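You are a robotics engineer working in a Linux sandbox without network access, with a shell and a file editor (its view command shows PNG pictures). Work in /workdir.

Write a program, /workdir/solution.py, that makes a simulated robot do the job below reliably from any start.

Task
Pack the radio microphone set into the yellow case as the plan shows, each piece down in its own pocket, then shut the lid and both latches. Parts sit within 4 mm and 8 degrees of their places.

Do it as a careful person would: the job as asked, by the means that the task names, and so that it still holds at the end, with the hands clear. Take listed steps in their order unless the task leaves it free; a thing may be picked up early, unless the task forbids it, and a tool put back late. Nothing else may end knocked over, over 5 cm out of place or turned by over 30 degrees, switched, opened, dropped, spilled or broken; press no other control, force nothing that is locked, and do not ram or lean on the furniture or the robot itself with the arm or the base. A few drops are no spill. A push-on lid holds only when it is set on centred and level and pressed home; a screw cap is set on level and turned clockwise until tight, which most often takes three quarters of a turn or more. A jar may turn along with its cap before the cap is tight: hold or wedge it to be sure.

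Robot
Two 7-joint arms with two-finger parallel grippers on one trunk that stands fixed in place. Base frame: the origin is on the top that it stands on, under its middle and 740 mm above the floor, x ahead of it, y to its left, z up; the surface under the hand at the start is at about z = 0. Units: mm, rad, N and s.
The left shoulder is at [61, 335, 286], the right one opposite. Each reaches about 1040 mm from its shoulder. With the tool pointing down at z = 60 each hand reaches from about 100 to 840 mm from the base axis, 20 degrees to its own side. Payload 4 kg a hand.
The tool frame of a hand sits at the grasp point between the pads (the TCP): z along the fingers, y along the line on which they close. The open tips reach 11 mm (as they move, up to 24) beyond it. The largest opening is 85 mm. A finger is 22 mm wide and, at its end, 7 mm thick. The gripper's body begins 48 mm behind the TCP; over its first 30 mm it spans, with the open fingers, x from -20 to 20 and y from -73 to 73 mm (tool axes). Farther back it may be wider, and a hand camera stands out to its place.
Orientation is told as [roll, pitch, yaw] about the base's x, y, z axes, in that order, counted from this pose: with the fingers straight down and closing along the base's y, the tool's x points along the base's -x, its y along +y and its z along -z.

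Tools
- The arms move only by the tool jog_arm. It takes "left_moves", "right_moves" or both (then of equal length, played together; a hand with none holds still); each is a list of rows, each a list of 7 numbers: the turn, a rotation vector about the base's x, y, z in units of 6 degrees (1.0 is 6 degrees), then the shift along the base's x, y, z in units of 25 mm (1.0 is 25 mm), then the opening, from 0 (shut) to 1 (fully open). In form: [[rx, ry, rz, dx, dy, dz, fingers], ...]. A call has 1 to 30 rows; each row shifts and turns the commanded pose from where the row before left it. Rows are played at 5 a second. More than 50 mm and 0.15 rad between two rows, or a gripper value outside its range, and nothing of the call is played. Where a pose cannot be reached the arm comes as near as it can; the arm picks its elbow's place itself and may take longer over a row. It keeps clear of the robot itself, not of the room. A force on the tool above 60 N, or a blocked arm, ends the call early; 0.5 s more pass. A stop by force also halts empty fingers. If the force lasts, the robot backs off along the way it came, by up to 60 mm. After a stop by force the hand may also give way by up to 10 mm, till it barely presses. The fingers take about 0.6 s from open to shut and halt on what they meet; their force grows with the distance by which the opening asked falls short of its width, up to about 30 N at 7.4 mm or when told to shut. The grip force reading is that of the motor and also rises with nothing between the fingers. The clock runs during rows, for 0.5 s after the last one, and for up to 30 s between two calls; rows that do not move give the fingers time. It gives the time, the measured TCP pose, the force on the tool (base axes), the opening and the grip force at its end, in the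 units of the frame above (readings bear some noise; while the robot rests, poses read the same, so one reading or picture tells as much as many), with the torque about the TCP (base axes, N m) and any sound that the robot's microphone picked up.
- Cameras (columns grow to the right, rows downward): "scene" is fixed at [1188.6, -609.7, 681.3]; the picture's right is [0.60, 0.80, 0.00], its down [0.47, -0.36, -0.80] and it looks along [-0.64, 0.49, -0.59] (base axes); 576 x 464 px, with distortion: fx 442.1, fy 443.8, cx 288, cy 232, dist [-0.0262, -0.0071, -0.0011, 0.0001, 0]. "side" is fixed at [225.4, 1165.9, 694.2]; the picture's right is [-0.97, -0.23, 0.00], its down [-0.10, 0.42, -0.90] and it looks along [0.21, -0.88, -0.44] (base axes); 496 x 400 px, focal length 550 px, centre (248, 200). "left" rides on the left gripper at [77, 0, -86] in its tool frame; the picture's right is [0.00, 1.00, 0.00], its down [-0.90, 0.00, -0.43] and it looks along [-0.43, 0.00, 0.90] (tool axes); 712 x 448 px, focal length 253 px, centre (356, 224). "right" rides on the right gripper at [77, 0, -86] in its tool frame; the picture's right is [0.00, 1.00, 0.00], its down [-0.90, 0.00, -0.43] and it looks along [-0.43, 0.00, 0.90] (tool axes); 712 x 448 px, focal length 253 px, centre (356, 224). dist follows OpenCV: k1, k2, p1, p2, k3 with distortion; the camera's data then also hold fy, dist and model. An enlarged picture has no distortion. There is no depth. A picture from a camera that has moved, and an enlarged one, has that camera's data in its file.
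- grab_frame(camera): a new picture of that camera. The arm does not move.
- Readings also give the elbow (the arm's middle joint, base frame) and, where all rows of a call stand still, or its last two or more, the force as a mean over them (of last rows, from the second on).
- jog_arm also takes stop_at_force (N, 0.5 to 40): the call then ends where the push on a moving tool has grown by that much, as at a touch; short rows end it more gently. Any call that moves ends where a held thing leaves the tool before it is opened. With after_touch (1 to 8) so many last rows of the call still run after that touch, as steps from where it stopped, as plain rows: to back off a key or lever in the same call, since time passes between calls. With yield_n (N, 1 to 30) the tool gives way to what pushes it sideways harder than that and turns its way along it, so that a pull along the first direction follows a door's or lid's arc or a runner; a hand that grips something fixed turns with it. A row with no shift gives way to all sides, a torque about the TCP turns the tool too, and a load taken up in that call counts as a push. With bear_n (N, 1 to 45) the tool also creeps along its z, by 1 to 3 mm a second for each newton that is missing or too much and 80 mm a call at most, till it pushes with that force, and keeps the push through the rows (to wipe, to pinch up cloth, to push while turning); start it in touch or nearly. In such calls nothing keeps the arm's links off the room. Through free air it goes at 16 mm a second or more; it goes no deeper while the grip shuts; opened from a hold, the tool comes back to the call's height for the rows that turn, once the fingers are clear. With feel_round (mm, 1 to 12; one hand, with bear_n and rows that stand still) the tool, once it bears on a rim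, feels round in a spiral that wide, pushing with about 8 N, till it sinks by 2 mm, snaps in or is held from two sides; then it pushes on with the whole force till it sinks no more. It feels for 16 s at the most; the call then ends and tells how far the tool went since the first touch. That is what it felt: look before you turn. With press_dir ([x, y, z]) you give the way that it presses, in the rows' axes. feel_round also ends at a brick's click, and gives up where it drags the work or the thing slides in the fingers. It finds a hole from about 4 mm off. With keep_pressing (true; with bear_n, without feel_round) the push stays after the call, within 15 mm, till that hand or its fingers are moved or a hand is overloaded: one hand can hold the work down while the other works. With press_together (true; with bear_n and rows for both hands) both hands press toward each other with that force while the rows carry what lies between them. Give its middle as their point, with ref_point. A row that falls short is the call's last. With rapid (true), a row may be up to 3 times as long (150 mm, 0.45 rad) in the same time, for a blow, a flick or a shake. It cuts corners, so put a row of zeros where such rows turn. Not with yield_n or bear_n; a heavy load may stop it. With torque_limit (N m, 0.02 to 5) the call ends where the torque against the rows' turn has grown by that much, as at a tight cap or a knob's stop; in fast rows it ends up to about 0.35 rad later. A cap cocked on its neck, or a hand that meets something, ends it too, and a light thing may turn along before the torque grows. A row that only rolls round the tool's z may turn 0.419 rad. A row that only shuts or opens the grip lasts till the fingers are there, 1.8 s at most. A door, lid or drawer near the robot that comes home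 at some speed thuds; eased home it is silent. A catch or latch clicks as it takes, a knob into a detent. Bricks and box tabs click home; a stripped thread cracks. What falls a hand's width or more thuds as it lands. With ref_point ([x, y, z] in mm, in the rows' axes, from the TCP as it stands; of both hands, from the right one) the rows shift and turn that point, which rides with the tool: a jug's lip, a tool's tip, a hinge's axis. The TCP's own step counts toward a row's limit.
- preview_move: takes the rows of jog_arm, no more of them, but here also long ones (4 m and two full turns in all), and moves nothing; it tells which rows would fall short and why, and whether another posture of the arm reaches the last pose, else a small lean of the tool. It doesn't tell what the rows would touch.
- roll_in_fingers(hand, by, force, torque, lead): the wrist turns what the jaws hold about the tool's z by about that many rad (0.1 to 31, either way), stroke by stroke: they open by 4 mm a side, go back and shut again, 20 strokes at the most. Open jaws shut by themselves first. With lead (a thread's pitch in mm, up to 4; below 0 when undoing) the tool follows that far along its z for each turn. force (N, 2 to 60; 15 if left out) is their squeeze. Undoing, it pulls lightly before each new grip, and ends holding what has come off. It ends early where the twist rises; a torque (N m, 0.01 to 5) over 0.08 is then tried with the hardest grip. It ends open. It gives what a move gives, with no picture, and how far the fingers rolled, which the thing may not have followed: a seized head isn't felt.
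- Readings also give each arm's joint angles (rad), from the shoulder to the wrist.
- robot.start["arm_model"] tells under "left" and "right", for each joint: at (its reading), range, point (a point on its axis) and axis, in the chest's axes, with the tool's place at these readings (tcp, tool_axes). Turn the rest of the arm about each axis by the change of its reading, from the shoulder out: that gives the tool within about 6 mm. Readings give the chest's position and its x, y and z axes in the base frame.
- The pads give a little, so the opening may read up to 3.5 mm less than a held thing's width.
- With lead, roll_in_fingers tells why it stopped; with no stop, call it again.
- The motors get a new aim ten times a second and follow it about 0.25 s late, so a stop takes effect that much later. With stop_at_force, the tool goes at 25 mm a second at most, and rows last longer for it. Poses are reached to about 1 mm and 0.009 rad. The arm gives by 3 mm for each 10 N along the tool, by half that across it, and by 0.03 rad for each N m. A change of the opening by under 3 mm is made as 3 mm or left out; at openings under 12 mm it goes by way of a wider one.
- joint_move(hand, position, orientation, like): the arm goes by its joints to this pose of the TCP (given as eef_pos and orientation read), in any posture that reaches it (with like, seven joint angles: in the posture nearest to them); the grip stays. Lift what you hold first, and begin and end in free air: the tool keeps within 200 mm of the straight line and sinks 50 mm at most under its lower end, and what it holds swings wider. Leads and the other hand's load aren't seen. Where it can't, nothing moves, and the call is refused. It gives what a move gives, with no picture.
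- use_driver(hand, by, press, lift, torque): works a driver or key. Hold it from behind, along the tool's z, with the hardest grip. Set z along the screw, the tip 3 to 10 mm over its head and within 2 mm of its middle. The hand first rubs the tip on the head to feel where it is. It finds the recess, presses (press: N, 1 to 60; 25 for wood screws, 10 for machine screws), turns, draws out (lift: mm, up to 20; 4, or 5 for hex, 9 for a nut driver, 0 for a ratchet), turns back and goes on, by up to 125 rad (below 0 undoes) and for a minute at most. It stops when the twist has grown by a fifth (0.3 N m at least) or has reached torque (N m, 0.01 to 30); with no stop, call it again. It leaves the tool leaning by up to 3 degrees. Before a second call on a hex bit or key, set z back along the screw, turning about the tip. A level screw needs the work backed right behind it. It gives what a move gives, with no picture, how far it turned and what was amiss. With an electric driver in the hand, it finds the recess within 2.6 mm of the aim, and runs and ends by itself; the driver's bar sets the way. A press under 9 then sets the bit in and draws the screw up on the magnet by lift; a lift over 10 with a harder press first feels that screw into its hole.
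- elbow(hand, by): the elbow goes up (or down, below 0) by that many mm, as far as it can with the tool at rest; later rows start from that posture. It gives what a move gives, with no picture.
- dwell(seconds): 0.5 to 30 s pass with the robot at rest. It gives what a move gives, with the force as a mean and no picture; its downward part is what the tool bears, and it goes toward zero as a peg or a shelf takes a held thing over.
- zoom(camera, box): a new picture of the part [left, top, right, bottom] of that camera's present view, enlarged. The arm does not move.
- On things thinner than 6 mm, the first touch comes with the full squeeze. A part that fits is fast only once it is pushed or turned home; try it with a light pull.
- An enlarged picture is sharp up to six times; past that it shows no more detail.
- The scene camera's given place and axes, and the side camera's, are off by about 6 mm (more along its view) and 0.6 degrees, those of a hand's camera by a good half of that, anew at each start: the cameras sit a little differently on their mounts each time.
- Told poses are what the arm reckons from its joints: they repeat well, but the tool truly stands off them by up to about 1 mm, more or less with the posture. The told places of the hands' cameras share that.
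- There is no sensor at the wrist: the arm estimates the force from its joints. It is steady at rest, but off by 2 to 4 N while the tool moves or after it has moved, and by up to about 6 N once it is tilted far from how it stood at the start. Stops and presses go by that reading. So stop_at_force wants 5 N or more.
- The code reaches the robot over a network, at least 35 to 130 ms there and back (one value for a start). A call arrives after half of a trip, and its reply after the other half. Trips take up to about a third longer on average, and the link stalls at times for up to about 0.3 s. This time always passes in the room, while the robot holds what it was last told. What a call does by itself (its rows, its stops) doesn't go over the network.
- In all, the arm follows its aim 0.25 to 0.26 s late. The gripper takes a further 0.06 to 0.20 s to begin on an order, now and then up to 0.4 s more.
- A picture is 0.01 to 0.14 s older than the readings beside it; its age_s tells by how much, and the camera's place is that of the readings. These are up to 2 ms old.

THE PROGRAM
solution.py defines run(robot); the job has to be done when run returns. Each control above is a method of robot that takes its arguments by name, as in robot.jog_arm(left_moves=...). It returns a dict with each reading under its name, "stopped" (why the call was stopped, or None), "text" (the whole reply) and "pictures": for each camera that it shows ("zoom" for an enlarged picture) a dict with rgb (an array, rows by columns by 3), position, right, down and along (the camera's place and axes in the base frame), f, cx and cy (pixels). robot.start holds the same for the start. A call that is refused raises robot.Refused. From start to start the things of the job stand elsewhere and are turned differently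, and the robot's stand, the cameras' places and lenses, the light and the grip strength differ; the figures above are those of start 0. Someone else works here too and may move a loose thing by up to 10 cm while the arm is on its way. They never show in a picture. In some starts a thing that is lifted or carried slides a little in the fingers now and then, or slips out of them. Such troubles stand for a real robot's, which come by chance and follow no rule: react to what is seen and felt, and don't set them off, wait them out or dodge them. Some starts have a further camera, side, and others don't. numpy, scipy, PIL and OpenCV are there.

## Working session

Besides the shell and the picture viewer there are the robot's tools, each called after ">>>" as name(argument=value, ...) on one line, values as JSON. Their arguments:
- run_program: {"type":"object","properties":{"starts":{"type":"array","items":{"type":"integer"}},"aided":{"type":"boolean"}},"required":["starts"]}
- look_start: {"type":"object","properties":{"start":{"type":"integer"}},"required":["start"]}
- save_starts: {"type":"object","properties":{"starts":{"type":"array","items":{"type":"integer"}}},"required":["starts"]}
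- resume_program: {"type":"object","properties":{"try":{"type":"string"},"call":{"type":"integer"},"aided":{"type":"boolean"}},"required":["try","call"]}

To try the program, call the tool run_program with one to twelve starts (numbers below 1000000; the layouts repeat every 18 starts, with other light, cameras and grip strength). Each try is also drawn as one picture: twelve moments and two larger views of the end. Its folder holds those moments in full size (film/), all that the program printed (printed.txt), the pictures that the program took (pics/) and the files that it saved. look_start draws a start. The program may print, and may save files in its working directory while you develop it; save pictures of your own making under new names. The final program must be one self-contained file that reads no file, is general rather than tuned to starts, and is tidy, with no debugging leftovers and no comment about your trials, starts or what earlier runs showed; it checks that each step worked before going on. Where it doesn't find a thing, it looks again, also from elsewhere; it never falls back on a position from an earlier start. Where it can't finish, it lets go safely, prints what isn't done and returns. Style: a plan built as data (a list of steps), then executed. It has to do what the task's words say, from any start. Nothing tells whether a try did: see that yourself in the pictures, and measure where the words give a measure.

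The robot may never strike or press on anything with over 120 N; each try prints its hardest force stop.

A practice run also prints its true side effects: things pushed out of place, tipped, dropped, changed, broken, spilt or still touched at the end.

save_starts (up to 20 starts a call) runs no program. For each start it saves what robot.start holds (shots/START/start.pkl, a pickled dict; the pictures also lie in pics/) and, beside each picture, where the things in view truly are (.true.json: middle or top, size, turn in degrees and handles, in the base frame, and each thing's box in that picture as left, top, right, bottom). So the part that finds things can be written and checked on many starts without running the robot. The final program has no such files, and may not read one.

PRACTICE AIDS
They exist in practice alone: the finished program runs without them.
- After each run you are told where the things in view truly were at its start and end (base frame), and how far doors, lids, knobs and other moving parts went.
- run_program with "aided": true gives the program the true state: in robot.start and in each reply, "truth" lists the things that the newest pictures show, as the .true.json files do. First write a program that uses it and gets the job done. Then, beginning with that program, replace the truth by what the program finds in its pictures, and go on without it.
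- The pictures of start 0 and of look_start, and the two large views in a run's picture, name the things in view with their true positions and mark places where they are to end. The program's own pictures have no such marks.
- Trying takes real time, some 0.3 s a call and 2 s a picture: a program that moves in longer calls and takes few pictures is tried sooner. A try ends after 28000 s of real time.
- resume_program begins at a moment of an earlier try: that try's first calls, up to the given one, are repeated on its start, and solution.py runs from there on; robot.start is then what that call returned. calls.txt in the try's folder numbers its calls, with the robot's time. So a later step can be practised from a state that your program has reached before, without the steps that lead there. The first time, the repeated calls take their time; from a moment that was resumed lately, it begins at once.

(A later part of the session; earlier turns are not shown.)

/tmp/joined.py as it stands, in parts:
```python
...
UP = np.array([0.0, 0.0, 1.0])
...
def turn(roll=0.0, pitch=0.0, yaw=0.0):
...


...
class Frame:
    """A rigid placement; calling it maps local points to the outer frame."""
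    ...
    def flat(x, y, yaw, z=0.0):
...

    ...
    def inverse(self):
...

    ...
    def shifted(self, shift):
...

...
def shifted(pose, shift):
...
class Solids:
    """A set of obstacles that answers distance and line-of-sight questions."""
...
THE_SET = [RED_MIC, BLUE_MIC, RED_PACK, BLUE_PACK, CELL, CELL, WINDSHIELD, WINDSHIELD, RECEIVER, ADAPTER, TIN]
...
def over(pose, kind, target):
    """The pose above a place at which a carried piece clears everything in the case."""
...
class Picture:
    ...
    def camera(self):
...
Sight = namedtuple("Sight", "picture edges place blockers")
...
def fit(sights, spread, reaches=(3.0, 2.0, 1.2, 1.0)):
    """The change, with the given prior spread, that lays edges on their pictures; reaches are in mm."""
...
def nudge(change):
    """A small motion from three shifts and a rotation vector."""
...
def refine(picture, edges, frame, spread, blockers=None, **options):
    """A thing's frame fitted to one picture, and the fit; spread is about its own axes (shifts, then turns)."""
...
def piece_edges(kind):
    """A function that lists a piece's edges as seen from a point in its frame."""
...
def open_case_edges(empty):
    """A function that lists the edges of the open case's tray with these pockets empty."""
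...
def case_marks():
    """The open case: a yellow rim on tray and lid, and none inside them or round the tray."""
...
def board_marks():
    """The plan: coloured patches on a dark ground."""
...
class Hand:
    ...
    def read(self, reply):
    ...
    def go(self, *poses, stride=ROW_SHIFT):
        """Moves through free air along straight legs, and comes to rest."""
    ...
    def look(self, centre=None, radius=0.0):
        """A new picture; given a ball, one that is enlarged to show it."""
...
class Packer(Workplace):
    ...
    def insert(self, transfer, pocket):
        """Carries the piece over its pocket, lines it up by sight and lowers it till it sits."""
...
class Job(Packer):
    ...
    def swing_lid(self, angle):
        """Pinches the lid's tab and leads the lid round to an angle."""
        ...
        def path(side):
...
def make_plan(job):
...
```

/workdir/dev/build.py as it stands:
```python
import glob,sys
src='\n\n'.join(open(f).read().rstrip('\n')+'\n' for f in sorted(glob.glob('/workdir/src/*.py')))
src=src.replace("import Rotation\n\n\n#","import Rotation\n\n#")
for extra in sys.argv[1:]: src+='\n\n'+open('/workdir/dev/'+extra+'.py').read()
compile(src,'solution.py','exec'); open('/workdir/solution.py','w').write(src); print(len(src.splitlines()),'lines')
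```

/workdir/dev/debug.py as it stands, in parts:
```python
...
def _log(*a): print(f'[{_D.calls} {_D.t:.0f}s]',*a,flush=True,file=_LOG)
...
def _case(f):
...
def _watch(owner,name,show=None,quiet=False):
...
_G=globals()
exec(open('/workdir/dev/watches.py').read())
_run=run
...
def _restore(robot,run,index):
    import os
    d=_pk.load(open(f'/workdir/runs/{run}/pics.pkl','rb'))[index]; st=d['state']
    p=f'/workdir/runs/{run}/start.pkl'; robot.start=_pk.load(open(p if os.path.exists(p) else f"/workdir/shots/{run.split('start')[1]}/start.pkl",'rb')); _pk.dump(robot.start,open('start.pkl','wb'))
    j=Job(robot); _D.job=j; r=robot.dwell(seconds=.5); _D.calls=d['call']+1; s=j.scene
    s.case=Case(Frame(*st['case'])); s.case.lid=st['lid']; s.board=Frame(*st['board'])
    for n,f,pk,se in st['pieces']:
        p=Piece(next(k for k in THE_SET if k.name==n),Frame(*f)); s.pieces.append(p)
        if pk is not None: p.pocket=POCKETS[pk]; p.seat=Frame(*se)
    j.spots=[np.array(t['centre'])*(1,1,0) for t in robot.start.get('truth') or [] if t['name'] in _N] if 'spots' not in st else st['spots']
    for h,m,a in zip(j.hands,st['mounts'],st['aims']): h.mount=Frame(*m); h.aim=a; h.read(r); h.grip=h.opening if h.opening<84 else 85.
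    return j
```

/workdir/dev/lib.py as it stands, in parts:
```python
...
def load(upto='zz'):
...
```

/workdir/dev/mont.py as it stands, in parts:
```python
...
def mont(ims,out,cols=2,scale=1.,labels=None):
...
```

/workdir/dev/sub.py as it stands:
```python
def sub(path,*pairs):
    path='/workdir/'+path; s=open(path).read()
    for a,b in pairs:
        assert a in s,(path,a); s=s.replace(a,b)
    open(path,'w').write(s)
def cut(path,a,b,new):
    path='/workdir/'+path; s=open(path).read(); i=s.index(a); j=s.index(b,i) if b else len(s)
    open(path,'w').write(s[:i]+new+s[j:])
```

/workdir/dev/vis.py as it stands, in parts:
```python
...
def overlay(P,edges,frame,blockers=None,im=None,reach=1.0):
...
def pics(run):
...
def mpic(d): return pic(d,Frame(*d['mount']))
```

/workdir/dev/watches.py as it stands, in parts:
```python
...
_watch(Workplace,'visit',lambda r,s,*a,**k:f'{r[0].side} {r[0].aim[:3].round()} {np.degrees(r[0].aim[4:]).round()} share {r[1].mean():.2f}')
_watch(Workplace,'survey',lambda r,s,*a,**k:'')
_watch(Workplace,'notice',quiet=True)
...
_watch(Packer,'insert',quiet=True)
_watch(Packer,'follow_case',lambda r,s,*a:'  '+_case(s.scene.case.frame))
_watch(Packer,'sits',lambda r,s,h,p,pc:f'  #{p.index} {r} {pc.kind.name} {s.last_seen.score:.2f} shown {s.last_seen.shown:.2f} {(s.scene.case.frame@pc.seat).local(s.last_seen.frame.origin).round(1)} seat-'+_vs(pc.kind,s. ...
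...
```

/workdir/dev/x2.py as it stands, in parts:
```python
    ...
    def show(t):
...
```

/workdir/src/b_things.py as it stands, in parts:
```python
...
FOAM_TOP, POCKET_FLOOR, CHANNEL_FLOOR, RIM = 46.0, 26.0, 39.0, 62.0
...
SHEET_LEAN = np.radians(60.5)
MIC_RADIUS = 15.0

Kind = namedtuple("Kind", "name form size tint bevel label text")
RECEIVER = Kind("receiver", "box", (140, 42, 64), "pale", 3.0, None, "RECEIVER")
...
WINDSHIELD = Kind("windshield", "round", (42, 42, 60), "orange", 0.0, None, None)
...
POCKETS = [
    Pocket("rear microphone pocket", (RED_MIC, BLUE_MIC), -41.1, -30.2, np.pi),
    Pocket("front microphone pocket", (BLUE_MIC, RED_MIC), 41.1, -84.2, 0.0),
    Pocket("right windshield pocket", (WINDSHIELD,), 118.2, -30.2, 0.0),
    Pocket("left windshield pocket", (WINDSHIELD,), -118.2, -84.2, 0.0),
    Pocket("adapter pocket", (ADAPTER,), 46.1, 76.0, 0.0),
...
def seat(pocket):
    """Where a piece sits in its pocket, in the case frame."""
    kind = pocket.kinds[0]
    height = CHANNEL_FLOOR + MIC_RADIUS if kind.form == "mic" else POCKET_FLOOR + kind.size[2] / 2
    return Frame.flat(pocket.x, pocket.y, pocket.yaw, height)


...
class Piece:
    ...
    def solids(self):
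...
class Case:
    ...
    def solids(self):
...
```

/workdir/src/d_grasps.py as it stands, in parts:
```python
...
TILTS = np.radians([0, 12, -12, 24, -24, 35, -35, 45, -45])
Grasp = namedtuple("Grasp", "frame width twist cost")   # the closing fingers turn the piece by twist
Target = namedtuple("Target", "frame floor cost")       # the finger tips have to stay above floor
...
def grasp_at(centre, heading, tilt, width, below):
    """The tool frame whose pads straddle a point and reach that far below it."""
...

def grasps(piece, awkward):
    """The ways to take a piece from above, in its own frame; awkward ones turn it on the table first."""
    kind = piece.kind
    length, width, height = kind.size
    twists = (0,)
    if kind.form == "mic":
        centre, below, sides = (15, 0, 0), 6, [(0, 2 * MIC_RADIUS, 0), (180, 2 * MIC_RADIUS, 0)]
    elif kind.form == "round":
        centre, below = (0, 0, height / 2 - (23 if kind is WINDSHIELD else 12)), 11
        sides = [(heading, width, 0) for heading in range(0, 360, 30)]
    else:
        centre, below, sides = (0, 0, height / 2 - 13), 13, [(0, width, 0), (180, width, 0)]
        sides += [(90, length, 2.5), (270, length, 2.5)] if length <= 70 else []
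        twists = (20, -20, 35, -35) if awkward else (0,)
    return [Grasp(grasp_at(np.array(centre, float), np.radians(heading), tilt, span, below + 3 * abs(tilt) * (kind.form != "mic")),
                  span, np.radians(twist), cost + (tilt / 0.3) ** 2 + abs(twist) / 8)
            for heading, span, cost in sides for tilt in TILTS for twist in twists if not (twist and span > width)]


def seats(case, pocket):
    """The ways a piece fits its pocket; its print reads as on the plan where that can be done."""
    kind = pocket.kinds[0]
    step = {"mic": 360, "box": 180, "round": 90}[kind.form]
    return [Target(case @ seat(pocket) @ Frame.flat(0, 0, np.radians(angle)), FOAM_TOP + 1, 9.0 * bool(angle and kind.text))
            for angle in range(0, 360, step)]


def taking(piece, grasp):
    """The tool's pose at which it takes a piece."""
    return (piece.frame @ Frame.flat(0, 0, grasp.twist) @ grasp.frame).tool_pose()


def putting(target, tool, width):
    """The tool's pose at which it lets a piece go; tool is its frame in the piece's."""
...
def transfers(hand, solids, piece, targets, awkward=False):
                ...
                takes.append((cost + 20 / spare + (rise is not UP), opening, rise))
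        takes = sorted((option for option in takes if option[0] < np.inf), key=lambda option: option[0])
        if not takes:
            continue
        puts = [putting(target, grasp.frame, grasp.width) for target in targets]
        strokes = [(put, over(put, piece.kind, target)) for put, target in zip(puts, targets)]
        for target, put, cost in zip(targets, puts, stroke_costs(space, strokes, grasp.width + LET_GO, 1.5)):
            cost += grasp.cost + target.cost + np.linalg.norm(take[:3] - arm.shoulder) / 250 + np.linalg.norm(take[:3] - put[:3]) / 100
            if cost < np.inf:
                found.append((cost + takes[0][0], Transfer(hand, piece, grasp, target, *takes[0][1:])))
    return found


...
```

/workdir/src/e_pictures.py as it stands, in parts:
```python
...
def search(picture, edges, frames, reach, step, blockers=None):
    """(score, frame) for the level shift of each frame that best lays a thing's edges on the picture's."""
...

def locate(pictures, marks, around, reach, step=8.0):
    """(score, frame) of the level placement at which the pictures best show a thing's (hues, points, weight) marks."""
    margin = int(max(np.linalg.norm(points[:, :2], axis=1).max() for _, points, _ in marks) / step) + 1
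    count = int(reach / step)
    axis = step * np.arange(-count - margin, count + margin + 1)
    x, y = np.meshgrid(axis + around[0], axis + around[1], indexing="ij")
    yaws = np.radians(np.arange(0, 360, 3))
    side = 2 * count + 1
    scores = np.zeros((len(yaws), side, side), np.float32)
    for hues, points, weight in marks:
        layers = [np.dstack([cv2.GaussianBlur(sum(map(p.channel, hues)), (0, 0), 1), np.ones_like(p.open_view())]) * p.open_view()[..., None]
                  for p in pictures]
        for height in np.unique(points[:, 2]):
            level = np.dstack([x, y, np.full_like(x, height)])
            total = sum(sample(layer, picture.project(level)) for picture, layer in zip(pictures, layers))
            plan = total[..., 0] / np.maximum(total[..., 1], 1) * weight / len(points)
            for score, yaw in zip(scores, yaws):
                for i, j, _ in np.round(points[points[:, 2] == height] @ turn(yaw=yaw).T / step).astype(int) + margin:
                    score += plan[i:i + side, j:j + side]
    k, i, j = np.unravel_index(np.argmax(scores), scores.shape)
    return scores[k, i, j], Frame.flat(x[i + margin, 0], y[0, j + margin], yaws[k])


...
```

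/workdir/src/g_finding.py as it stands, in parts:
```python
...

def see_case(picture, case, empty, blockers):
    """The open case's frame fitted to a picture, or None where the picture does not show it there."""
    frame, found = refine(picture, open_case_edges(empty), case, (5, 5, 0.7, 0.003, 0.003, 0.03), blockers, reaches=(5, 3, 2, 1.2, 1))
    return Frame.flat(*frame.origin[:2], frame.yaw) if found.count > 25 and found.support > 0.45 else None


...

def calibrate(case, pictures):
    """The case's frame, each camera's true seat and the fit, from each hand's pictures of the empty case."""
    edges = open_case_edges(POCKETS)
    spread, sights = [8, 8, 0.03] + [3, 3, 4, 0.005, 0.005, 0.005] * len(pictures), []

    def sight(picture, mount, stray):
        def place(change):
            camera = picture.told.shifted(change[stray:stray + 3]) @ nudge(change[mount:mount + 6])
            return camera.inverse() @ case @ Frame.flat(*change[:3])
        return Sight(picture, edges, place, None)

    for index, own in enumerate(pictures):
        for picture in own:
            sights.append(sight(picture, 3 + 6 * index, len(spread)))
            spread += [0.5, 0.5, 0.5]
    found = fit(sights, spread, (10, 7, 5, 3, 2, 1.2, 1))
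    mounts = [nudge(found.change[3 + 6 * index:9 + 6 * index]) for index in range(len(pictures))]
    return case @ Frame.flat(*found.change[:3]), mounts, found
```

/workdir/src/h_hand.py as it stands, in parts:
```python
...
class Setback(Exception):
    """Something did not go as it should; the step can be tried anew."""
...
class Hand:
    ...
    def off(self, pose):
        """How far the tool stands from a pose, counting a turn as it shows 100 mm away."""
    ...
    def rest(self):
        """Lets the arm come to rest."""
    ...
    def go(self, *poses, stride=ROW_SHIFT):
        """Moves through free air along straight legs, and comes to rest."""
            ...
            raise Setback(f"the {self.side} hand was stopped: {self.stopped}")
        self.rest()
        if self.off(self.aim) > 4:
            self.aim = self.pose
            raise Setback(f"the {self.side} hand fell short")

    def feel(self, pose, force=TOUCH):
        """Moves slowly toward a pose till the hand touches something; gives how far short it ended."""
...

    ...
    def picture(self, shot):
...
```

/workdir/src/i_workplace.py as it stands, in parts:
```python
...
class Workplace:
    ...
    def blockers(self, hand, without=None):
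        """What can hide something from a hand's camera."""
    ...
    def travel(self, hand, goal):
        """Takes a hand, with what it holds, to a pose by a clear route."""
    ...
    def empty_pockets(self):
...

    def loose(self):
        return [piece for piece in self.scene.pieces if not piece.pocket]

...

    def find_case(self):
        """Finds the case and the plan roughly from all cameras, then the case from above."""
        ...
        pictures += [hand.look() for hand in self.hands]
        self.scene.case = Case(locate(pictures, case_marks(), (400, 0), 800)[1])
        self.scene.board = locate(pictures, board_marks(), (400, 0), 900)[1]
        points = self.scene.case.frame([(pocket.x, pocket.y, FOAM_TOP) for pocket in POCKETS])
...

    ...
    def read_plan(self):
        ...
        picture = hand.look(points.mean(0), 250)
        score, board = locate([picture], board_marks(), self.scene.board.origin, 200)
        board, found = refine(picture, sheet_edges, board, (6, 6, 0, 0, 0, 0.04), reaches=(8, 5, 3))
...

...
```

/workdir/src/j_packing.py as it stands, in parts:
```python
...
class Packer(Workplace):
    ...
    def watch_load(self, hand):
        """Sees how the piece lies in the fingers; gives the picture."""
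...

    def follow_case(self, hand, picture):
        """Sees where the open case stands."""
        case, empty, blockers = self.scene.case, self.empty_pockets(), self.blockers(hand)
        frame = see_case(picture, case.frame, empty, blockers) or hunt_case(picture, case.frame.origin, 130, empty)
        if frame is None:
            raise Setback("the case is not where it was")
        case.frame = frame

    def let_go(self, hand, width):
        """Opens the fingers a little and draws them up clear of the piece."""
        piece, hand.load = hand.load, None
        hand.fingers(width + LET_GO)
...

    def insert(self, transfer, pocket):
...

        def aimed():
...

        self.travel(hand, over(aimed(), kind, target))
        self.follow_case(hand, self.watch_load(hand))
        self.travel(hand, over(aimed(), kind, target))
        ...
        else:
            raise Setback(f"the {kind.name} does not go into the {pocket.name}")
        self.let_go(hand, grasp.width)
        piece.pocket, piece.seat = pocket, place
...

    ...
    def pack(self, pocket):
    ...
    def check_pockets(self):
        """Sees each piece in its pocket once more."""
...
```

```bash
cd /workdir && grep -n "^15[0-3] " runs/014_start4/moves.txt | cut -c1-220; python - <<'E'
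import sys; sys.path.insert(0,'dev')
from sub import *
cut('src/h_hand.py','        self.rest()\n        if self.off(self.aim) > 4','    def feel(','''        self.rest()
        short, self.aim = self.off(self.aim), self.pose
        if short > 5:
            raise Setback(f"the {self.side} hand fell short")

''')
sub('src/b_things.py',('MIC_RADIUS = 15.0\n','MIC_RADIUS = 15.0\nMIC_ROLLS = np.radians([15, -15])     # its twelve-sided body lies still in the channel only when rolled onto a flat\n'))
cut('src/d_grasps.py','def grasps(','def taking(','''def grasps(piece, awkward):
    """The ways to take a piece from above, in its own frame; awkward ones turn it on the table first."""
    kind = piece.kind
    length, width, height = kind.size
    twists, rolls = (0,), (0,)
    if kind.form == "mic":
        centre, below, rolls = (15, 0, 0), 6, MIC_ROLLS
        sides = [(heading, 2 * MIC_RADIUS - 1, 0) for heading in (0, 180)]
    elif kind.form == "round":
        centre, below = (0, 0, height / 2 - (23 if kind is WINDSHIELD else 12)), 11
        sides = [(heading, width, 0) for heading in range(0, 360, 30)]
    else:
        centre, below, sides = (0, 0, height / 2 - 13), 13, [(0, width, 0), (180, width, 0)]
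        sides += [(90, length, 2.5), (270, length, 2.5)] if length <= 70 else []
        twists = (20, -20, 35, -35) if awkward else (0,)
    found = []
    for (heading, span, cost), tilt, twist, roll in itertools.product(sides, TILTS, twists, rolls):
        if not (twist and span > width):
            frame = grasp_at(np.array(centre, float), np.radians(heading), tilt, span, below + 3 * abs(tilt) * (kind.form != "mic"))
            found.append(Grasp(Frame(axes=turn(roll)) @ frame, span, np.radians(twist), cost + (tilt / 0.3) ** 2 + abs(twist) / 8))
    return found


def seats(case, pocket):
    """The ways a piece fits its pocket; its print reads as on the plan where that can be done."""
    kind, place = pocket.kinds[0], case @ seat(pocket)
    if kind.form == "mic":
        return [Target(place @ Frame(axes=turn(roll)), FOAM_TOP + 1, 0.0) for roll in MIC_ROLLS]
    return [Target(place @ Frame.flat(0, 0, np.radians(angle)), FOAM_TOP + 1, 9.0 * bool(angle and kind.text))
            for angle in range(0, 360, 180 if kind.form == "box" else 90)]


''')
sub('src/d_grasps.py',('            if cost < np.inf:\n                found.append((cost + takes','            if cost < np.inf and abs(put[3]) < 0.1:\n                found.append((cost + takes'))
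sub('src/b_things.py',('CHANNEL_FLOOR + MIC_RADIUS if','CHANNEL_FLOOR + MIC_RADIUS - 0.5 if'))
cut('src/g_finding.py','def see_case(','def calibrate(','''def see_case(picture, case, packed, solids):
    """The open case's frame fitted to a picture, or None where the picture does not show it there."""
    local = picture.camera.inverse() @ case
    empty = [pocket for pocket in POCKETS if all(piece.pocket is not pocket for piece in packed)]
    around = [solid for solid in solids if solid.name not in CASE_PARTS]

    def sight(edges, inner, without):
        inside = Case(case).solids() + [solid for piece in packed if piece is not without
                                        for solid in Piece(piece.kind, case @ piece.seat).solids()]
        return Sight(picture, edges, lambda change: local @ nudge(change) @ inner, Solids(around + inside))

    sights = [sight(open_case_edges(empty), Frame(), None)] + [sight(piece_edges(piece.kind), piece.seat, piece) for piece in packed]
    found = fit(sights, (2.5, 2.5, 0.7, 0.003, 0.003, 0.015), reaches=(3.5, 2.2, 1.5, 1.2))
    frame = case @ nudge(found.change)
    return Frame.flat(*frame.origin[:2], frame.yaw) if found.count > 25 and found.support > 0.45 else None


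''')
E
grep -n "see_case\|hunt_case" src/*.py
```

```text
32:151 282.9 jog_arm left 1 pos [177.  160.9  50.2] err [-0.6 -1.3  0.8] open 36.7 F [0.9, 1.6, 3.7] {} stopped in row 1 (left hand): the held thing left the tool; the commanded pose is now the measured one ['fingers']
33:152 284.7 jog_arm left 6 pos [177.7 162.6 124.6] err [0.2 0.4 0. ] open 36.7 F [0.9, 0.8, -0.1] {} None ['take']
src/g_finding.py:121:def see_case(picture, case, packed, solids):
src/i_workplace.py:105:        frame = hunt_case(hand.look(), self.scene.case.frame.origin, 250, POCKETS)
src/j_packing.py:64:        frame = see_case(picture, case.frame, empty, blockers) or hunt_case(picture, case.frame.origin, 130, empty)
```

```bash
cd /workdir && python - <<'E'
import sys; sys.path.insert(0,'dev')
from sub import *
cut('src/g_finding.py','def see_case(','def calibrate(','')
sub('src/e_pictures.py',('def locate(pictures, marks, around, reach, step=8.0):','def locate(pictures, marks, around, reach, swing=np.pi, step=8.0):'),
 ('''"""(score, frame) of the level placement at which the pictures best show a thing's (hues, points, weight) marks."""''',
  '''"""(score, frame) of the level placement around a frame at which the pictures best show (hues, points, weight) marks."""'''),
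 ('axis + around[0], axis + around[1]','axis + around.origin[0], axis + around.origin[1]'),
 ('yaws = np.radians(np.arange(0, 360, 3))','yaws = around.yaw + np.arange(-swing, swing, 0.05)'))
sub('src/i_workplace.py',('case_marks(), (400, 0), 800)','case_marks(), Frame((400, 0, 0)), 800)'),('board_marks(), (400, 0), 900)','board_marks(), Frame((400, 0, 0)), 900)'),
 ('board_marks(), self.scene.board.origin, 200)','board_marks(), self.scene.board, 200)'),
 ('''        frame = hunt_case(hand.look(), self.scene.case.frame.origin, 250, POCKETS)
        if frame is None:
            raise Setback("the case is not in sight")
        self.scene.case.frame = frame
''','''        if not self.hunt_case(hand, hand.look(), 250, np.pi):
            raise Setback("the case is not in sight")
'''),
 ('''    def find_case(self):''','''    def see_case(self, hand, picture):
        """Fits the open case, with what is packed, to a picture; False if it does not show there."""
        case = self.scene.case
        local = picture.camera.inverse() @ case.frame

        def sight(edges, inner, without=None):
            return Sight(picture, edges, lambda change: local @ nudge(change) @ inner, self.blockers(hand, without))

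        sights = [sight(open_case_edges(self.empty_pockets()), Frame())]
        sights += [sight(piece_edges(piece.kind), piece.seat, piece) for piece in self.packed()]
        found = fit(sights, (2.5, 2.5, 0.7, 0.003, 0.003, 0.015), reaches=(3.5, 2.2, 1.5, 1.2))
        self.last_fit = found
        if found.count < 25 or found.support < 0.5:
            return False
        frame = case.frame @ nudge(found.change)
        case.frame = Frame.flat(*frame.origin[:2], frame.yaw)
        return True

    def hunt_case(self, hand, picture, reach, swing):
        """Finds the open case in a picture though it has been shifted and turned; False if it does not show."""
        case = self.scene.case
        before = case.frame
        case.frame = locate([picture], case_marks(), before, reach, swing)[1]
        frames = [case.frame @ Frame.flat(0, 0, yaw) for yaw in np.radians(np.arange(-4, 4.1, 1))]
        case.frame = search(picture, open_case_edges(self.empty_pockets()), frames, 15, 3, self.blockers(hand))[0][1]
        if self.see_case(hand, picture):
            return True
        case.frame = before
        return False

    def find_case(self):'''),
 ('''    def loose(self):''','''    def packed(self):
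        return [piece for piece in self.scene.pieces if piece.pocket]

    def loose(self):'''))
cut('src/j_packing.py','    def follow_case(','    def let_go(','''    def follow_case(self, hand, picture):
        """Sees where the open case stands; False if the hand had to rise to find it."""
        if self.see_case(hand, picture):
            return True
        self.travel(hand, np.r_[hand.aim[:2], max(hand.aim[2], 260), hand.aim[3:]])
        picture = hand.look()
        if not (self.see_case(hand, picture) or self.hunt_case(hand, picture, 130, 0.8)):
            raise Setback("the case is not where it was")
        return False

''')
cut('src/j_packing.py','        self.travel(hand, over(aimed(), kind, target))\n        self.follow_case','        else:\n            raise Setback(f"the {kind.name} does not go','''        for _ in range(5):
            self.travel(hand, over(aimed(), kind, target))
            if not self.follow_case(hand, self.watch_load(hand)):
                continue
            self.travel(hand, over(aimed(), kind, target))
            hand.go(shifted(aimed(), depth * UP), stride=20)
            if not self.follow_case(hand, self.watch_load(hand)):
                continue
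            put = aimed()
            hand.go(shifted(put, depth * UP), stride=10)
            if hand.feel(shifted(put, -0.7 * UP)) < 5:
                break
            hand.go(shifted(put, depth * UP), stride=10)
''')
sub('dev/watches.py',("_watch(Packer,'follow_case',lambda r,s,*a:'  '+_case(s.scene.case.frame))","_watch(Workplace,'see_case',lambda r,s,h,p:f'  #{p.index} {r} {s.last_fit.support:.2f}/{s.last_fit.count} '+_case(s.scene.case.frame))\n_watch(Workplace,'hunt_case')"),
 ("_watch(Workplace,'survey',lambda r,s,*a,**k:'')","_watch(Workplace,'survey',quiet=True)"))
sub('dev/debug.py',("h.aim=a; h.read(r);","h.aim=a; h.read(r); h.aim=h.pose;"))
E
cat > dev/o2.py <<'E'
from vis import *
import types
run=sys.argv[1]; D=pics(run); start=pickle.load(open(f'/workdir/runs/{run}/start.pkl','rb'))
j=Job(types.SimpleNamespace(start=start))
def restore(d):
    st=d['state']; s=j.scene; s.pieces=[]; s.case=Case(Frame(*st['case'])); s.board=Frame(*st['board'])
    for n,f,pk,se in st['pieces']:
        p=Piece(next(k for k in THE_SET if k.name==n),Frame(*f)); s.pieces.append(p)
        if pk is not None: p.pocket=POCKETS[pk]; p.seat=Frame(*se)
    for h,q in zip(j.hands,st['joints']): h.joints=q
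    return j.hands[d['cam']=='right']
if __name__=='__main__':
  for i,d in enumerate(D):
    if d['tag']!='insert': continue
    h=restore(d); P=mpic(d); h.opening=d['opening']
    for p in j.loose():
        t=[t for t in d['truth'] if np.linalg.norm(np.array(t['centre'])-d['tcp'])<45 and t['name'].split()[-1]==p.kind.name.split()[-1]]
        if t and np.linalg.norm(p.frame.origin-d['tcp'])<120: p.frame=Frame.flat(*t[0]['centre'][:2],np.radians(t[0]['yaw']),t[0]['centre'][2])
    out=[]
    for off in ((0,0),(2,-2),(6,0),(0,7),(12,12)):
        j.scene.case.frame=Frame.flat(391.3+off[0],-94+off[1],np.radians(134.25)); t0=time.time()
        r=j.see_case(h,P); f=j.scene.case.frame; out.append(f'{j.last_fit.support:.2f} '+(f'{(f.origin[:2]-(391.3,-94)).round(1)}' if r else '-'))
    print(i,len(j.packed()),int(d['tcp'][2]),j.last_fit.count,' | '.join(out),f'{time.time()-t0:.2f}s')
E
python dev/build.py; cd dev; python o2.py 014_start4
```

```text
1946 lines
1 0 144 279 0.80 [-1.  -0.8] | 0.79 [-0.9 -0.8] | 0.14 - | 0.14 - | 0.25 - 0.03s
2 0 95 244 0.94 [-0.9 -0.7] | 0.94 [-0.9 -0.8] | 0.31 - | 0.17 - | 0.32 - 0.03s
3 1 148 432 0.61 [-1.3 -0.8] | 0.59 [-1.3 -0.8] | 0.11 - | 0.10 - | 0.22 - 0.06s
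5 1 144 488 0.51 [-1.3 -0.6] | 0.49 - | 0.10 - | 0.20 - | 0.20 - 0.05s
6 1 94 297 0.54 [-1.1 -0.4] | 0.52 [-1.  -0.4] | 0.37 - | 0.26 - | 0.24 - 0.04s
7 2 149 574 0.52 [-1.  -0.5] | 0.50 - | 0.22 - | 0.20 - | 0.15 - 0.08s
9 2 153 750 0.56 [-1.  -0.9] | 0.56 [-1.  -0.9] | 0.11 - | 0.12 - | 0.21 - 0.08s
10 2 100 503 0.62 [-1.5 -0.9] | 0.60 [-1.1 -1.2] | 0.12 - | 0.09 - | 0.23 - 0.08s
11 3 147 740 0.60 [-1.2 -0.5] | 0.59 [-1.2 -0.5] | 0.09 - | 0.11 - | 0.20 - 0.11s
13 3 153 639 0.74 [-0.2 -1.5] | 0.73 [-0.3 -1.5] | 0.70 [-0.1 -1.4] | 0.20 - | 0.18 - 0.10s
14 3 101 423 0.66 [ 1.3 -1.9] | 0.66 [ 2.  -2.4] | 0.61 [ 2.1 -1.9] | 0.17 - | 0.18 - 0.08s
15 4 149 620 0.79 [-0.4 -1.5] | 0.77 [-0.3 -1.6] | 0.76 [-0.2 -1.5] | 0.27 - | 0.19 - 0.10s
17 4 159 552 0.68 [-2.1 -1.4] | 0.69 [-2.1 -1.4] | 0.26 - | 0.35 - | 0.10 - 0.10s
18 4 110 323 0.70 [-2.2 -1.5] | 0.70 [-2.2 -1.5] | 0.27 - | 0.41 - | 0.11 - 0.08s
19 5 158 572 0.56 [-1.8  2.2] | 0.53 [-0.7  0.9] | 0.45 - | 0.54 [-0.7  1.7] | 0.16 - 0.10s
21 5 156 599 0.44 - | 0.42 - | 0.51 [-0.5 -0.9] | 0.15 - | 0.23 - 0.10s
22 5 106 456 0.61 [ 0.1 -2.2] | 0.62 [-1.9 -1.1] | 0.33 - | 0.18 - | 0.20 - 0.11s
23 5 105 436 0.44 - | 0.40 - | 0.37 - | 0.19 - | 0.18 - 0.10s
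24 6 153 626 0.51 [ 1.5 -0.8] | 0.51 [ 1.5 -0.8] | 0.51 [ 1.1 -0.6] | 0.30 - | 0.21 - 0.11s
26 6 165 531 0.46 - | 0.45 - | 0.27 - | 0.34 - | 0.17 - 0.10s
27 6 110 423 0.39 - | 0.40 - | 0.22 - | 0.27 - | 0.21 - 0.10s
28 7 162 688 0.57 [-0.5  0.1] | 0.57 [0.3 0.3] | 0.56 [0.9 0.4] | 0.26 - | 0.24 - 0.13s
30 7 160 542 0.67 [-0.7 -0.4] | 0.68 [-0.7 -0.4] | 0.53 [0.1 0.3] | 0.18 - | 0.16 - 0.12s
31 7 110 409 0.71 [-1.8 -1.3] | 0.70 [-1.8 -1.4] | 0.45 - | 0.41 - | 0.14 - 0.11s
32 8 159 571 0.71 [-0.8  0.4] | 0.73 [-0.6  0.2] | 0.56 [1.2 1. ] | 0.70 [-0.3  1. ] | 0.18 - 0.14s
34 8 161 598 0.59 [-1.5 -1.1] | 0.59 [-1.6 -1.4] | 0.33 - | 0.19 - | 0.14 - 0.14s
35 8 113 464 0.71 [-0.9  0.2] | 0.71 [-0.9  0.2] | 0.40 - | 0.22 - | 0.16 - 0.12s
36 9 159 647 0.80 [-1.4 -0.1] | 0.80 [-1.4 -0.1] | 0.79 [-1.1  0.2] | 0.61 [-4.   3.4] | 0.19 - 0.14s
38 9 169 526 0.54 [0.6 0.7] | 0.72 [-0.3 -2.1] | 0.53 [0.6 0.7] | 0.17 - | 0.22 - 0.13s
39 9 119 391 0.65 [-0.6 -0.5] | 0.78 [ 0.  -2.1] | 0.54 [0.5 0.1] | 0.23 - | 0.20 - 0.12s
40 10 167 568 0.59 [0.9 0. ] | 0.59 [ 0.9 -0. ] | 0.59 [ 0.9 -0. ] | 0.35 - | 0.21 - 0.12s
42 10 169 743 0.49 - | 0.37 - | 0.33 - | 0.53 [-0.2  0.4] | 0.20 - 0.16s
43 10 120 528 0.51 [-0.4  0. ] | 0.58 [-1.  -0.7] | 0.42 - | 0.50 - | 0.16 - 0.15s
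44 10 119 544 0.59 [-0.8 -0.8] | 0.60 [-0.8 -0.8] | 0.46 - | 0.49 - | 0.14 - 0.13s
```

```bash
cd /workdir && python - <<'E'
import sys; sys.path.insert(0,'dev')
from sub import *
cut('src/i_workplace.py','    def see_case(','    def hunt_case(','''    def see_case(self, hand, picture, reach=2.5):
        """Fits the open case to a picture; False if it does not show within that reach of where it was."""
        case = self.scene.case
        frame, found = refine(picture, open_case_edges(self.empty_pockets()), case.frame, (reach / 2, reach / 2, 0.7, 0.003, 0.003, reach / 300),
                              self.blockers(hand), reaches=np.geomspace(reach, 1, 4))
        self.last_fit = found
        if found.count < 25 or found.support < 0.5:
            return False
        case.frame = Frame.flat(*frame.origin[:2], frame.yaw)
        return True

''')
sub('src/i_workplace.py',('''        if self.see_case(hand, picture):
            return True
        case.frame = before''','''        if self.see_case(hand, picture, 6):
            return True
        case.frame = before'''))
E
python dev/build.py; cd dev; python o2.py 014_start4
```

```text
1939 lines
1 0 144 286 0.81 [-0.9 -0.7] | 0.81 [-0.8 -0.8] | 0.13 - | 0.11 - | 0.25 - 0.02s
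2 0 95 244 0.94 [-0.8 -0.7] | 0.94 [-0.8 -0.8] | 0.12 - | 0.17 - | 0.32 - 0.02s
3 1 148 247 0.91 [-1.2 -0.8] | 0.82 [-0.9 -1.1] | 0.09 - | 0.13 - | 0.32 - 0.02s
5 1 144 379 0.63 [-1.2 -0.5] | 0.61 [-0.6 -0.8] | 0.10 - | 0.14 - | 0.26 - 0.03s
6 1 94 264 0.75 [-1.  -0.4] | 0.74 [-0.9 -0.5] | 0.10 - | 0.11 - | 0.16 - 0.02s
7 2 149 319 0.74 [-0.8 -0.3] | 0.79 [ 0.  -0.5] | 0.14 - | 0.15 - | 0.21 - 0.02s
9 2 153 378 0.68 [-0.4 -0.2] | 0.52 [ 1. -1.] | 0.12 - | 0.14 - | 0.29 - 0.03s
10 2 100 230 0.82 [-0.3 -0.1] | 0.62 [ 1.7 -2.2] | 0.07 - | 0.15 - | 0.29 - 0.03s
11 3 147 348 0.73 [-0.6 -0.1] | 0.57 [ 0.8 -0.9] | 0.10 - | 0.14 - | 0.34 - 0.02s
13 3 153 238 0.80 [-0.  -0.6] | 0.78 [ 0.1 -0.7] | 0.42 - | 0.14 - | 0.35 - 0.02s
14 3 101 188 0.57 [ 0.  -0.6] | 0.62 [ 1.5 -1.8] | 0.31 - | 0.12 - | 0.26 - 0.02s
15 4 149 221 0.81 [ 0.1 -0.7] | 0.81 [ 0.3 -0.9] | 0.60 [3.1 0.6] | 0.11 - | 0.36 - 0.02s
17 4 159 220 0.44 - | 0.29 - | 0.02 - | 0.05 - | 0.12 - 0.02s
18 4 110 130 0.82 [0.1 0.8] | 0.71 [ 2.3 -1.5] | 0.08 - | 0.06 - | 0.12 - 0.02s
19 5 158 176 0.68 [0.1 0.8] | 0.63 [0.2 0.5] | 0.14 - | 0.07 - | 0.18 - 0.02s
21 5 156 169 0.72 [ 1.5 -0.7] | 0.72 [ 1.6 -0.8] | 0.23 - | 0.23 - | 0.30 - 0.02s
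22 5 106 117 0.84 [ 1.5 -0.6] | 0.84 [ 1.5 -0.6] | 0.24 - | 0.19 - | 0.40 - 0.02s
23 5 105 116 0.82 [ 1.4 -0.7] | 0.82 [ 1.4 -0.8] | 0.25 - | 0.28 - | 0.41 - 0.02s
24 6 153 145 0.87 [ 1.5 -0.9] | 0.87 [ 1.5 -1. ] | 0.23 - | 0.17 - | 0.30 - 0.02s
26 6 165 191 0.27 - | 0.18 - | 0.01 - | 0.04 - | 0.07 - 0.02s
27 6 110 145 0.67 [0.3 0.4] | 0.40 - | 0.04 - | 0.07 - | 0.37 - 0.02s
28 7 162 152 0.68 [0.2 0.1] | 0.50 - | 0.03 - | 0.07 - | 0.08 - 0.02s
30 7 160 131 0.84 [0.4 0.2] | 0.72 [ 2.2 -1.7] | 0.01 - | 0.02 - | 0.09 - 0.01s
31 7 110 72 0.91 [0.5 0.1] | 0.91 [0.6 0. ] | 0.02 - | 0.07 - | 0.01 - 0.01s
32 8 159 103 0.99 [0.6 0.4] | 0.97 [0.7 0.3] | 0.03 - | 0.00 - | 0.12 - 0.01s
34 8 161 153 0.86 [0.6 0.5] | 0.72 [ 2.5 -1.5] | 0.00 - | 0.00 - | 0.07 - 0.02s
35 8 113 73 0.89 [0.5 0.4] | 0.86 [0.5 0.4] | 0.00 - | 0.00 - | 0.07 - 0.01s
36 9 159 126 0.96 [0.4 0.4] | 0.81 [ 1.2 -0.4] | 0.01 - | 0.00 - | 0.10 - 0.01s
38 9 169 129 0.72 [0.8 0.3] | 0.73 [0.9 0.2] | 0.17 - | 0.00 - | 0.23 - 0.01s
39 9 119 51 0.88 [ 0.7 -0.1] | 0.86 [ 0.8 -0.1] | 0.05 - | 0.04 - | 0.27 - 0.01s
40 10 167 102 1.00 [ 0.8 -0.2] | 1.00 [ 0.8 -0.2] | 0.01 - | 0.00 - | 0.22 - 0.01s
42 10 169 149 0.75 [0.5 0.5] | 0.65 [ 2.3 -1.3] | 0.23 - | 0.01 - | 0.26 - 0.02s
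43 10 120 31 0.65 - | 0.43 - | 0.00 - | 0.06 - | 0.03 - 0.01s
44 10 119 66 0.58 - | 0.40 - | 0.00 - | 0.12 - | 0.00 - 0.01s
```

```bash
cd /workdir/dev && cat > o1.py <<'E'
import sys; sys.argv=['', '014_start4']
from o2 import *
ims=[]
for i in (17,26,14,5):
    d=D[i]; h=restore(d); P=mpic(d)
    ims.append(overlay(P,open_case_edges(j.empty_pockets()),Frame.flat(391.3,-93.6,np.radians(134.25)),j.blockers(h)))
mont(ims,'/workdir/out/m.png',2,1.0)
E
python o1.py
```

```text
(no output)
```

View /workdir/out/m.png

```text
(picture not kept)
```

```bash
cd /workdir && python - <<'E'
import sys; sys.path.insert(0,'dev')
from sub import *
sub('src/i_workplace.py',('def see_case(self, hand, picture, reach=2.5):','def see_case(self, hand, picture, reach):'),
('''        if found.count < 25 or found.support < 0.5:
            return False
''','''        if found.support < 0.5 - 4 / max(found.count, 1):
            return False
'''))
sub('src/j_packing.py',('def follow_case(self, hand, picture):','def follow_case(self, hand, picture, reach=4.0):'),('        if self.see_case(hand, picture):\n            return True','        if self.see_case(hand, picture, reach):\n            return True'),
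('(self.see_case(hand, picture) or','(self.see_case(hand, picture, 6) or'),
('''stride=20)
            if not self.follow_case(hand, self.watch_load(hand)):''','''stride=20)
            if not self.follow_case(hand, self.watch_load(hand), 2.5):'''))
sub('dev/watches.py',("_watch(Workplace,'see_case',lambda r,s,h,p:","_watch(Workplace,'see_case',lambda r,s,h,p,*a:"))
E
cat > dev/x1.py <<'E'
def run(robot):
    j=_restore(robot,'014_start4',40)
    for p in POCKETS: j.pack(p)
    j.check_pockets()
    for a in (80,60,45,100):
        h=j.swing_lid(np.radians(a)); robot.dwell(seconds=4); r=robot.grab_frame(camera='scene'); _log('lid',a,[(t.get('now')) for t in r['truth'] if 'lid' in t['name']])
    for s in make_plan(j)[-6:]: s.action(*s.arguments)
E
python dev/build.py x1 debug
```

```text
2033 lines
```

>>> resume_program(try="014_start4", call=364, aided=true)

```text
start 4: the program ran to its end; ended at 717 s after 77 calls; force stops 0; side effects: none; picture: runs/016_start4/film.png
truly, at the start (base frame, mm): yellow case middle [391.0, -94.0, 31.0], turned 134.0 degrees; radio receiver middle [643.0, -338.0, 32.0], turned 126.0 degrees; mains adapter middle [-40.0, 157.0, 28.0], turned -146.0 degrees; lapel tin middle [146.0, -9.0, 26.0], turned 7.0 degrees; red belt pack middle [234.0, 83.0, 33.0], turned 49.0 degrees; blue belt pack middle [736.0, -270.0, 33.0], turned 108.0 degrees; spare cell middle [636.0, -83.0, 29.0], turned -63.0 degrees; spare cell middle [100.0, 135.0, 29.0], turned 142.0 degrees; windshield middle [503.0, -358.0, 30.0], turned 1.0 degrees; windshield middle [176.0, 164.0, 30.0], turned -52.0 degrees; red vocal microphone middle [761.0, -183.0, 19.0], turned -45.0 degrees; blue vocal microphone middle [323.0, 233.0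, 19.0], turned 132.0 degrees; yellow case lid middle [260.0, -221.0, 183.0], turned to 100.0 degrees (shut 0.0, open 100.0); yellow case right latch middle [442.0, 96.0, 23.0], turned to 70.0 degrees (shut 0.0, open 70.0); yellow case left latch middle [582.0, -47.0, 23.0], turned to 70.0 degrees (shut 0.0, open 70.0); packing plan middle [442.0, -584.0, 133.0], turned 137.0 degrees
truly, at the end (base frame, mm): yellow case middle [390.0, -93.0, 31.0], turned 134.0 degrees; radio receiver middle [647.0, -340.0, 32.0], turned 127.0 degrees; mains adapter middle [298.0, -116.0, 60.0], turned 134.0 degrees; lapel tin middle [146.0, -9.0, 26.0], turned 7.0 degrees; red belt pack middle [234.0, 83.0, 33.0], turned 49.0 degrees; blue belt pack middle [399.0, -132.0, 59.0], turned 134.0 degrees; spare cell middle [636.0, -83.0, 29.0], turned -63.0 degrees; spare cell middle [100.0, 135.0, 29.0], turned 142.0 degrees; windshield middle [531.0, -119.0, 56.0], turned 134.0 degrees; windshield middle [331.0, 12.0, 56.0], turned 173.0 degrees; red vocal microphone middle [438.0, -103.0, 54.0], turned -46.0 degrees; blue vocal microphone middle [423.0, -5.0, 54.0], turned 132.0 degrees; yellow case lid middle [393.0, -90.0, 98.0], turned to -0.0 degrees (shut 0.0, open 100.0); yellow case left latch middle [581.0, -46.0, 23.0], turned to 70.0 degrees (shut 0.0, open 70.0); yellow case right latch middle [442.0, 97.0, 23.0], turned to 70.0 degrees (shut 0.0, open 70.0); packing plan middle [442.0, -584.0, 133.0], turned 137.0 degrees
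truly, parts that move: yellow case lid turns from 0 (shut) to 100 (open) degrees: 100 at the start, -0 to 100 on the way, -0 at the end; yellow case right latch turns from 0 (shut) to 70 (open) degrees: 70 at the start, 70 to 70 on the way, 70 at the end; yellow case left latch turns from 0 (shut) to 70 (open) degrees: 70 at the start, 70 to 70 on the way, 70 at the end
Traceback (most recent call last):
  File "solution.py", line 2018, in run
    _run(_R(robot))
    ~~~~^^^^^^^^^^^
  File "solution.py", line 1947, in run
    h=j.swing_lid(np.radians(a)); robot.dwell(seconds=4); r=robot.grab_frame(camera='scene'); _log('lid',a,[(t.get('now')) for t in r['truth'] if 'lid' in t['name']])
  File "solution.py", line 2003, in g
    try: r=f(*a,**k)
           ~^^^^^^^^
  File "solution.py", line 1804, in swing_lid
    raise Setback("the fingers missed the lid's tab")
<run_path>.Setback: the fingers missed the lid's tab
```

```bash
cd /workdir && d=$(ls -d runs/* | tail -1); echo $d; cat $d/log.txt | cut -c1-190
```

```text
runs/016_start4
[365 583s] choose blue belt pack right [ 736. -272.  139.] [ -0.  -0. 107.] w22 twist 0.0 tcost 0.0 legs 1 
[368 591s] review   #0 True [(' pack', '[ 0.8 -0.9 -0. ] -0.2')] 
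[372 596s] feel   short 1.4 [ 0.6 -1.2 -0.1] F [0.1 1.8 1.7] 
[373 598s] fingers   0 -> 22.1 
[378 606s] see_held   #1 blue belt pack 0.87 shown 0.70 moved [-1.4 -0.1  5.9] [-0.1  0.9  0. ] err [ 0.6 -0.1 -1. ] -0.0 tilt 1 
[378 606s] see_case   #1 True 0.85/130 case [391.3 -93.2] 134.24 err [ 1.3 -0.2] 0.2 
[383 610s] see_held   #2 blue belt pack 0.90 shown 0.70 moved [-0.5 -0.2  0.7] [-0.   0.2  0.1] err [ 0.9 -0.3 -1.4] 0.3 tilt 0 
[383 610s] see_case   #2 True 0.71/49 case [391.4 -92.8] 134.30 err [1.4 0.2] 0.3 
[387 615s] feel   short 0.6 [-0.1  0.4 -0.4] F [2.5 1.8 1.2] 
[391 619s] see_case   #3 True 0.93/125 case [391.4 -93.2] 134.26 err [ 1.4 -0.2] 0.3 
[391 619s] sits   #3 True blue belt pack 0.91 shown 0.86 [-0.1 -0.5 -1.3] seat-err [ 0.4 -0.9  0. ] 0.3 tilt 0 
[394 631s] visit right [ 449. -166.  219.] [ 16. 369.] share 0.98 
[395 631s] see_case   #4 True 0.84/97 case [391.2 -93.5] 134.39 err [ 1.2 -0.5] 0.4 
[395 631s] sits   #4 True red microphone 0.88 shown 1.00 [ 0.4 -2.7 -1.4] seat-err [ 3.5  1.3 -0. ] 0.4 tilt 12 
[395 631s] sits   #4 False red belt pack 0.00 shown 0.75 [0. 0. 0.] seat-err [ 219.9 -272.1   26. ] 85.4 tilt 0 
[395 631s] sits   #4 True blue microphone 0.88 shown 0.84 [-1.2 -0.8 -1.1] seat-err [-1.4 -0.2  0. ] 2.4 tilt 75 
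[395 631s] sits   #4 False spare cell 0.00 shown 0.73 [0. 0. 0.] seat-err [-290.     4.2   26. ] -162.6 tilt 0 
[395 631s] sits   #4 True windshield 0.80 shown 0.59 [-1.3  0.9 -1.3] seat-err [-1.   0.1  0. ] 51.4 tilt 0 
[395 631s] sits   #4 False lapel tin 0.23 shown 0.73 [ 0.2 -0.1  0.2] seat-err [106.7 -51.7  26. ] 127.4 tilt 0 
[395 631s] sits   #4 False spare cell 0.00 shown 0.73 [0. 0. 0.] seat-err [ 199.7 -166.5   26. ] -7.6 tilt 0 
[395 631s] sits   #4 False mains adapter 0.23 shown 0.58 [-0.5  0.8 -0.2] seat-err [ 5.6  2.3 -6. ] 0.4 tilt 55 
[395 631s] sits   #4 True windshield 0.79 shown 0.59 [ 0.3  1.2 -1. ] seat-err [ 3.  -0.1  0. ] 0.4 tilt 0 
[395 631s] sits   #4 True blue belt pack 0.90 shown 0.75 [-0.2 -0.8 -0.4] seat-err [ 0.3 -1.3  0. ] 0.4 tilt 0 
[395 631s] sits   #4 False receiver 0.31 shown 0.72 [-1.1 -1.5  2. ] seat-err [-257.5  139.6   26. ] 7.4 tilt 0 
[395 631s] check_pockets  
[404 660s] feel   short 1.5 [ 1.4 -0.6  0.1] F [1.6 1.3 1.9] 
[405 662s] fingers   64 -> 70.1 
[409 668s] swing_lid  
[411 673s] lid 80 [79.7]
[415 678s] feel   short 0.9 [-0.7  0.4 -0.3] F [0.5 0.5 1.3] 
[416 680s] fingers   64 -> 70.1 
[420 685s] swing_lid  
[422 690s] lid 60 [58.9]
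[426 695s] feel   short 0.8 [ 0.1  0.7 -0.3] F [ 0.4 -0.4  2.8] 
[427 697s] fingers   64 -> 70.1 
[429 700s]   HEARD thud
[431 702s] swing_lid  
[433 707s] lid 45 [-0.0]
[437 712s] feel   short 0.3 [ 0.2 -0.2  0.2] F [2.2 1.7 2.9] 
[441 717s] swing_lid SETBACK the fingers missed the lid's tab
[441 717s] END cpu 2 pics 5
```

```bash
cd /workdir && python dev/build.py debug
```

```text
2024 lines
```

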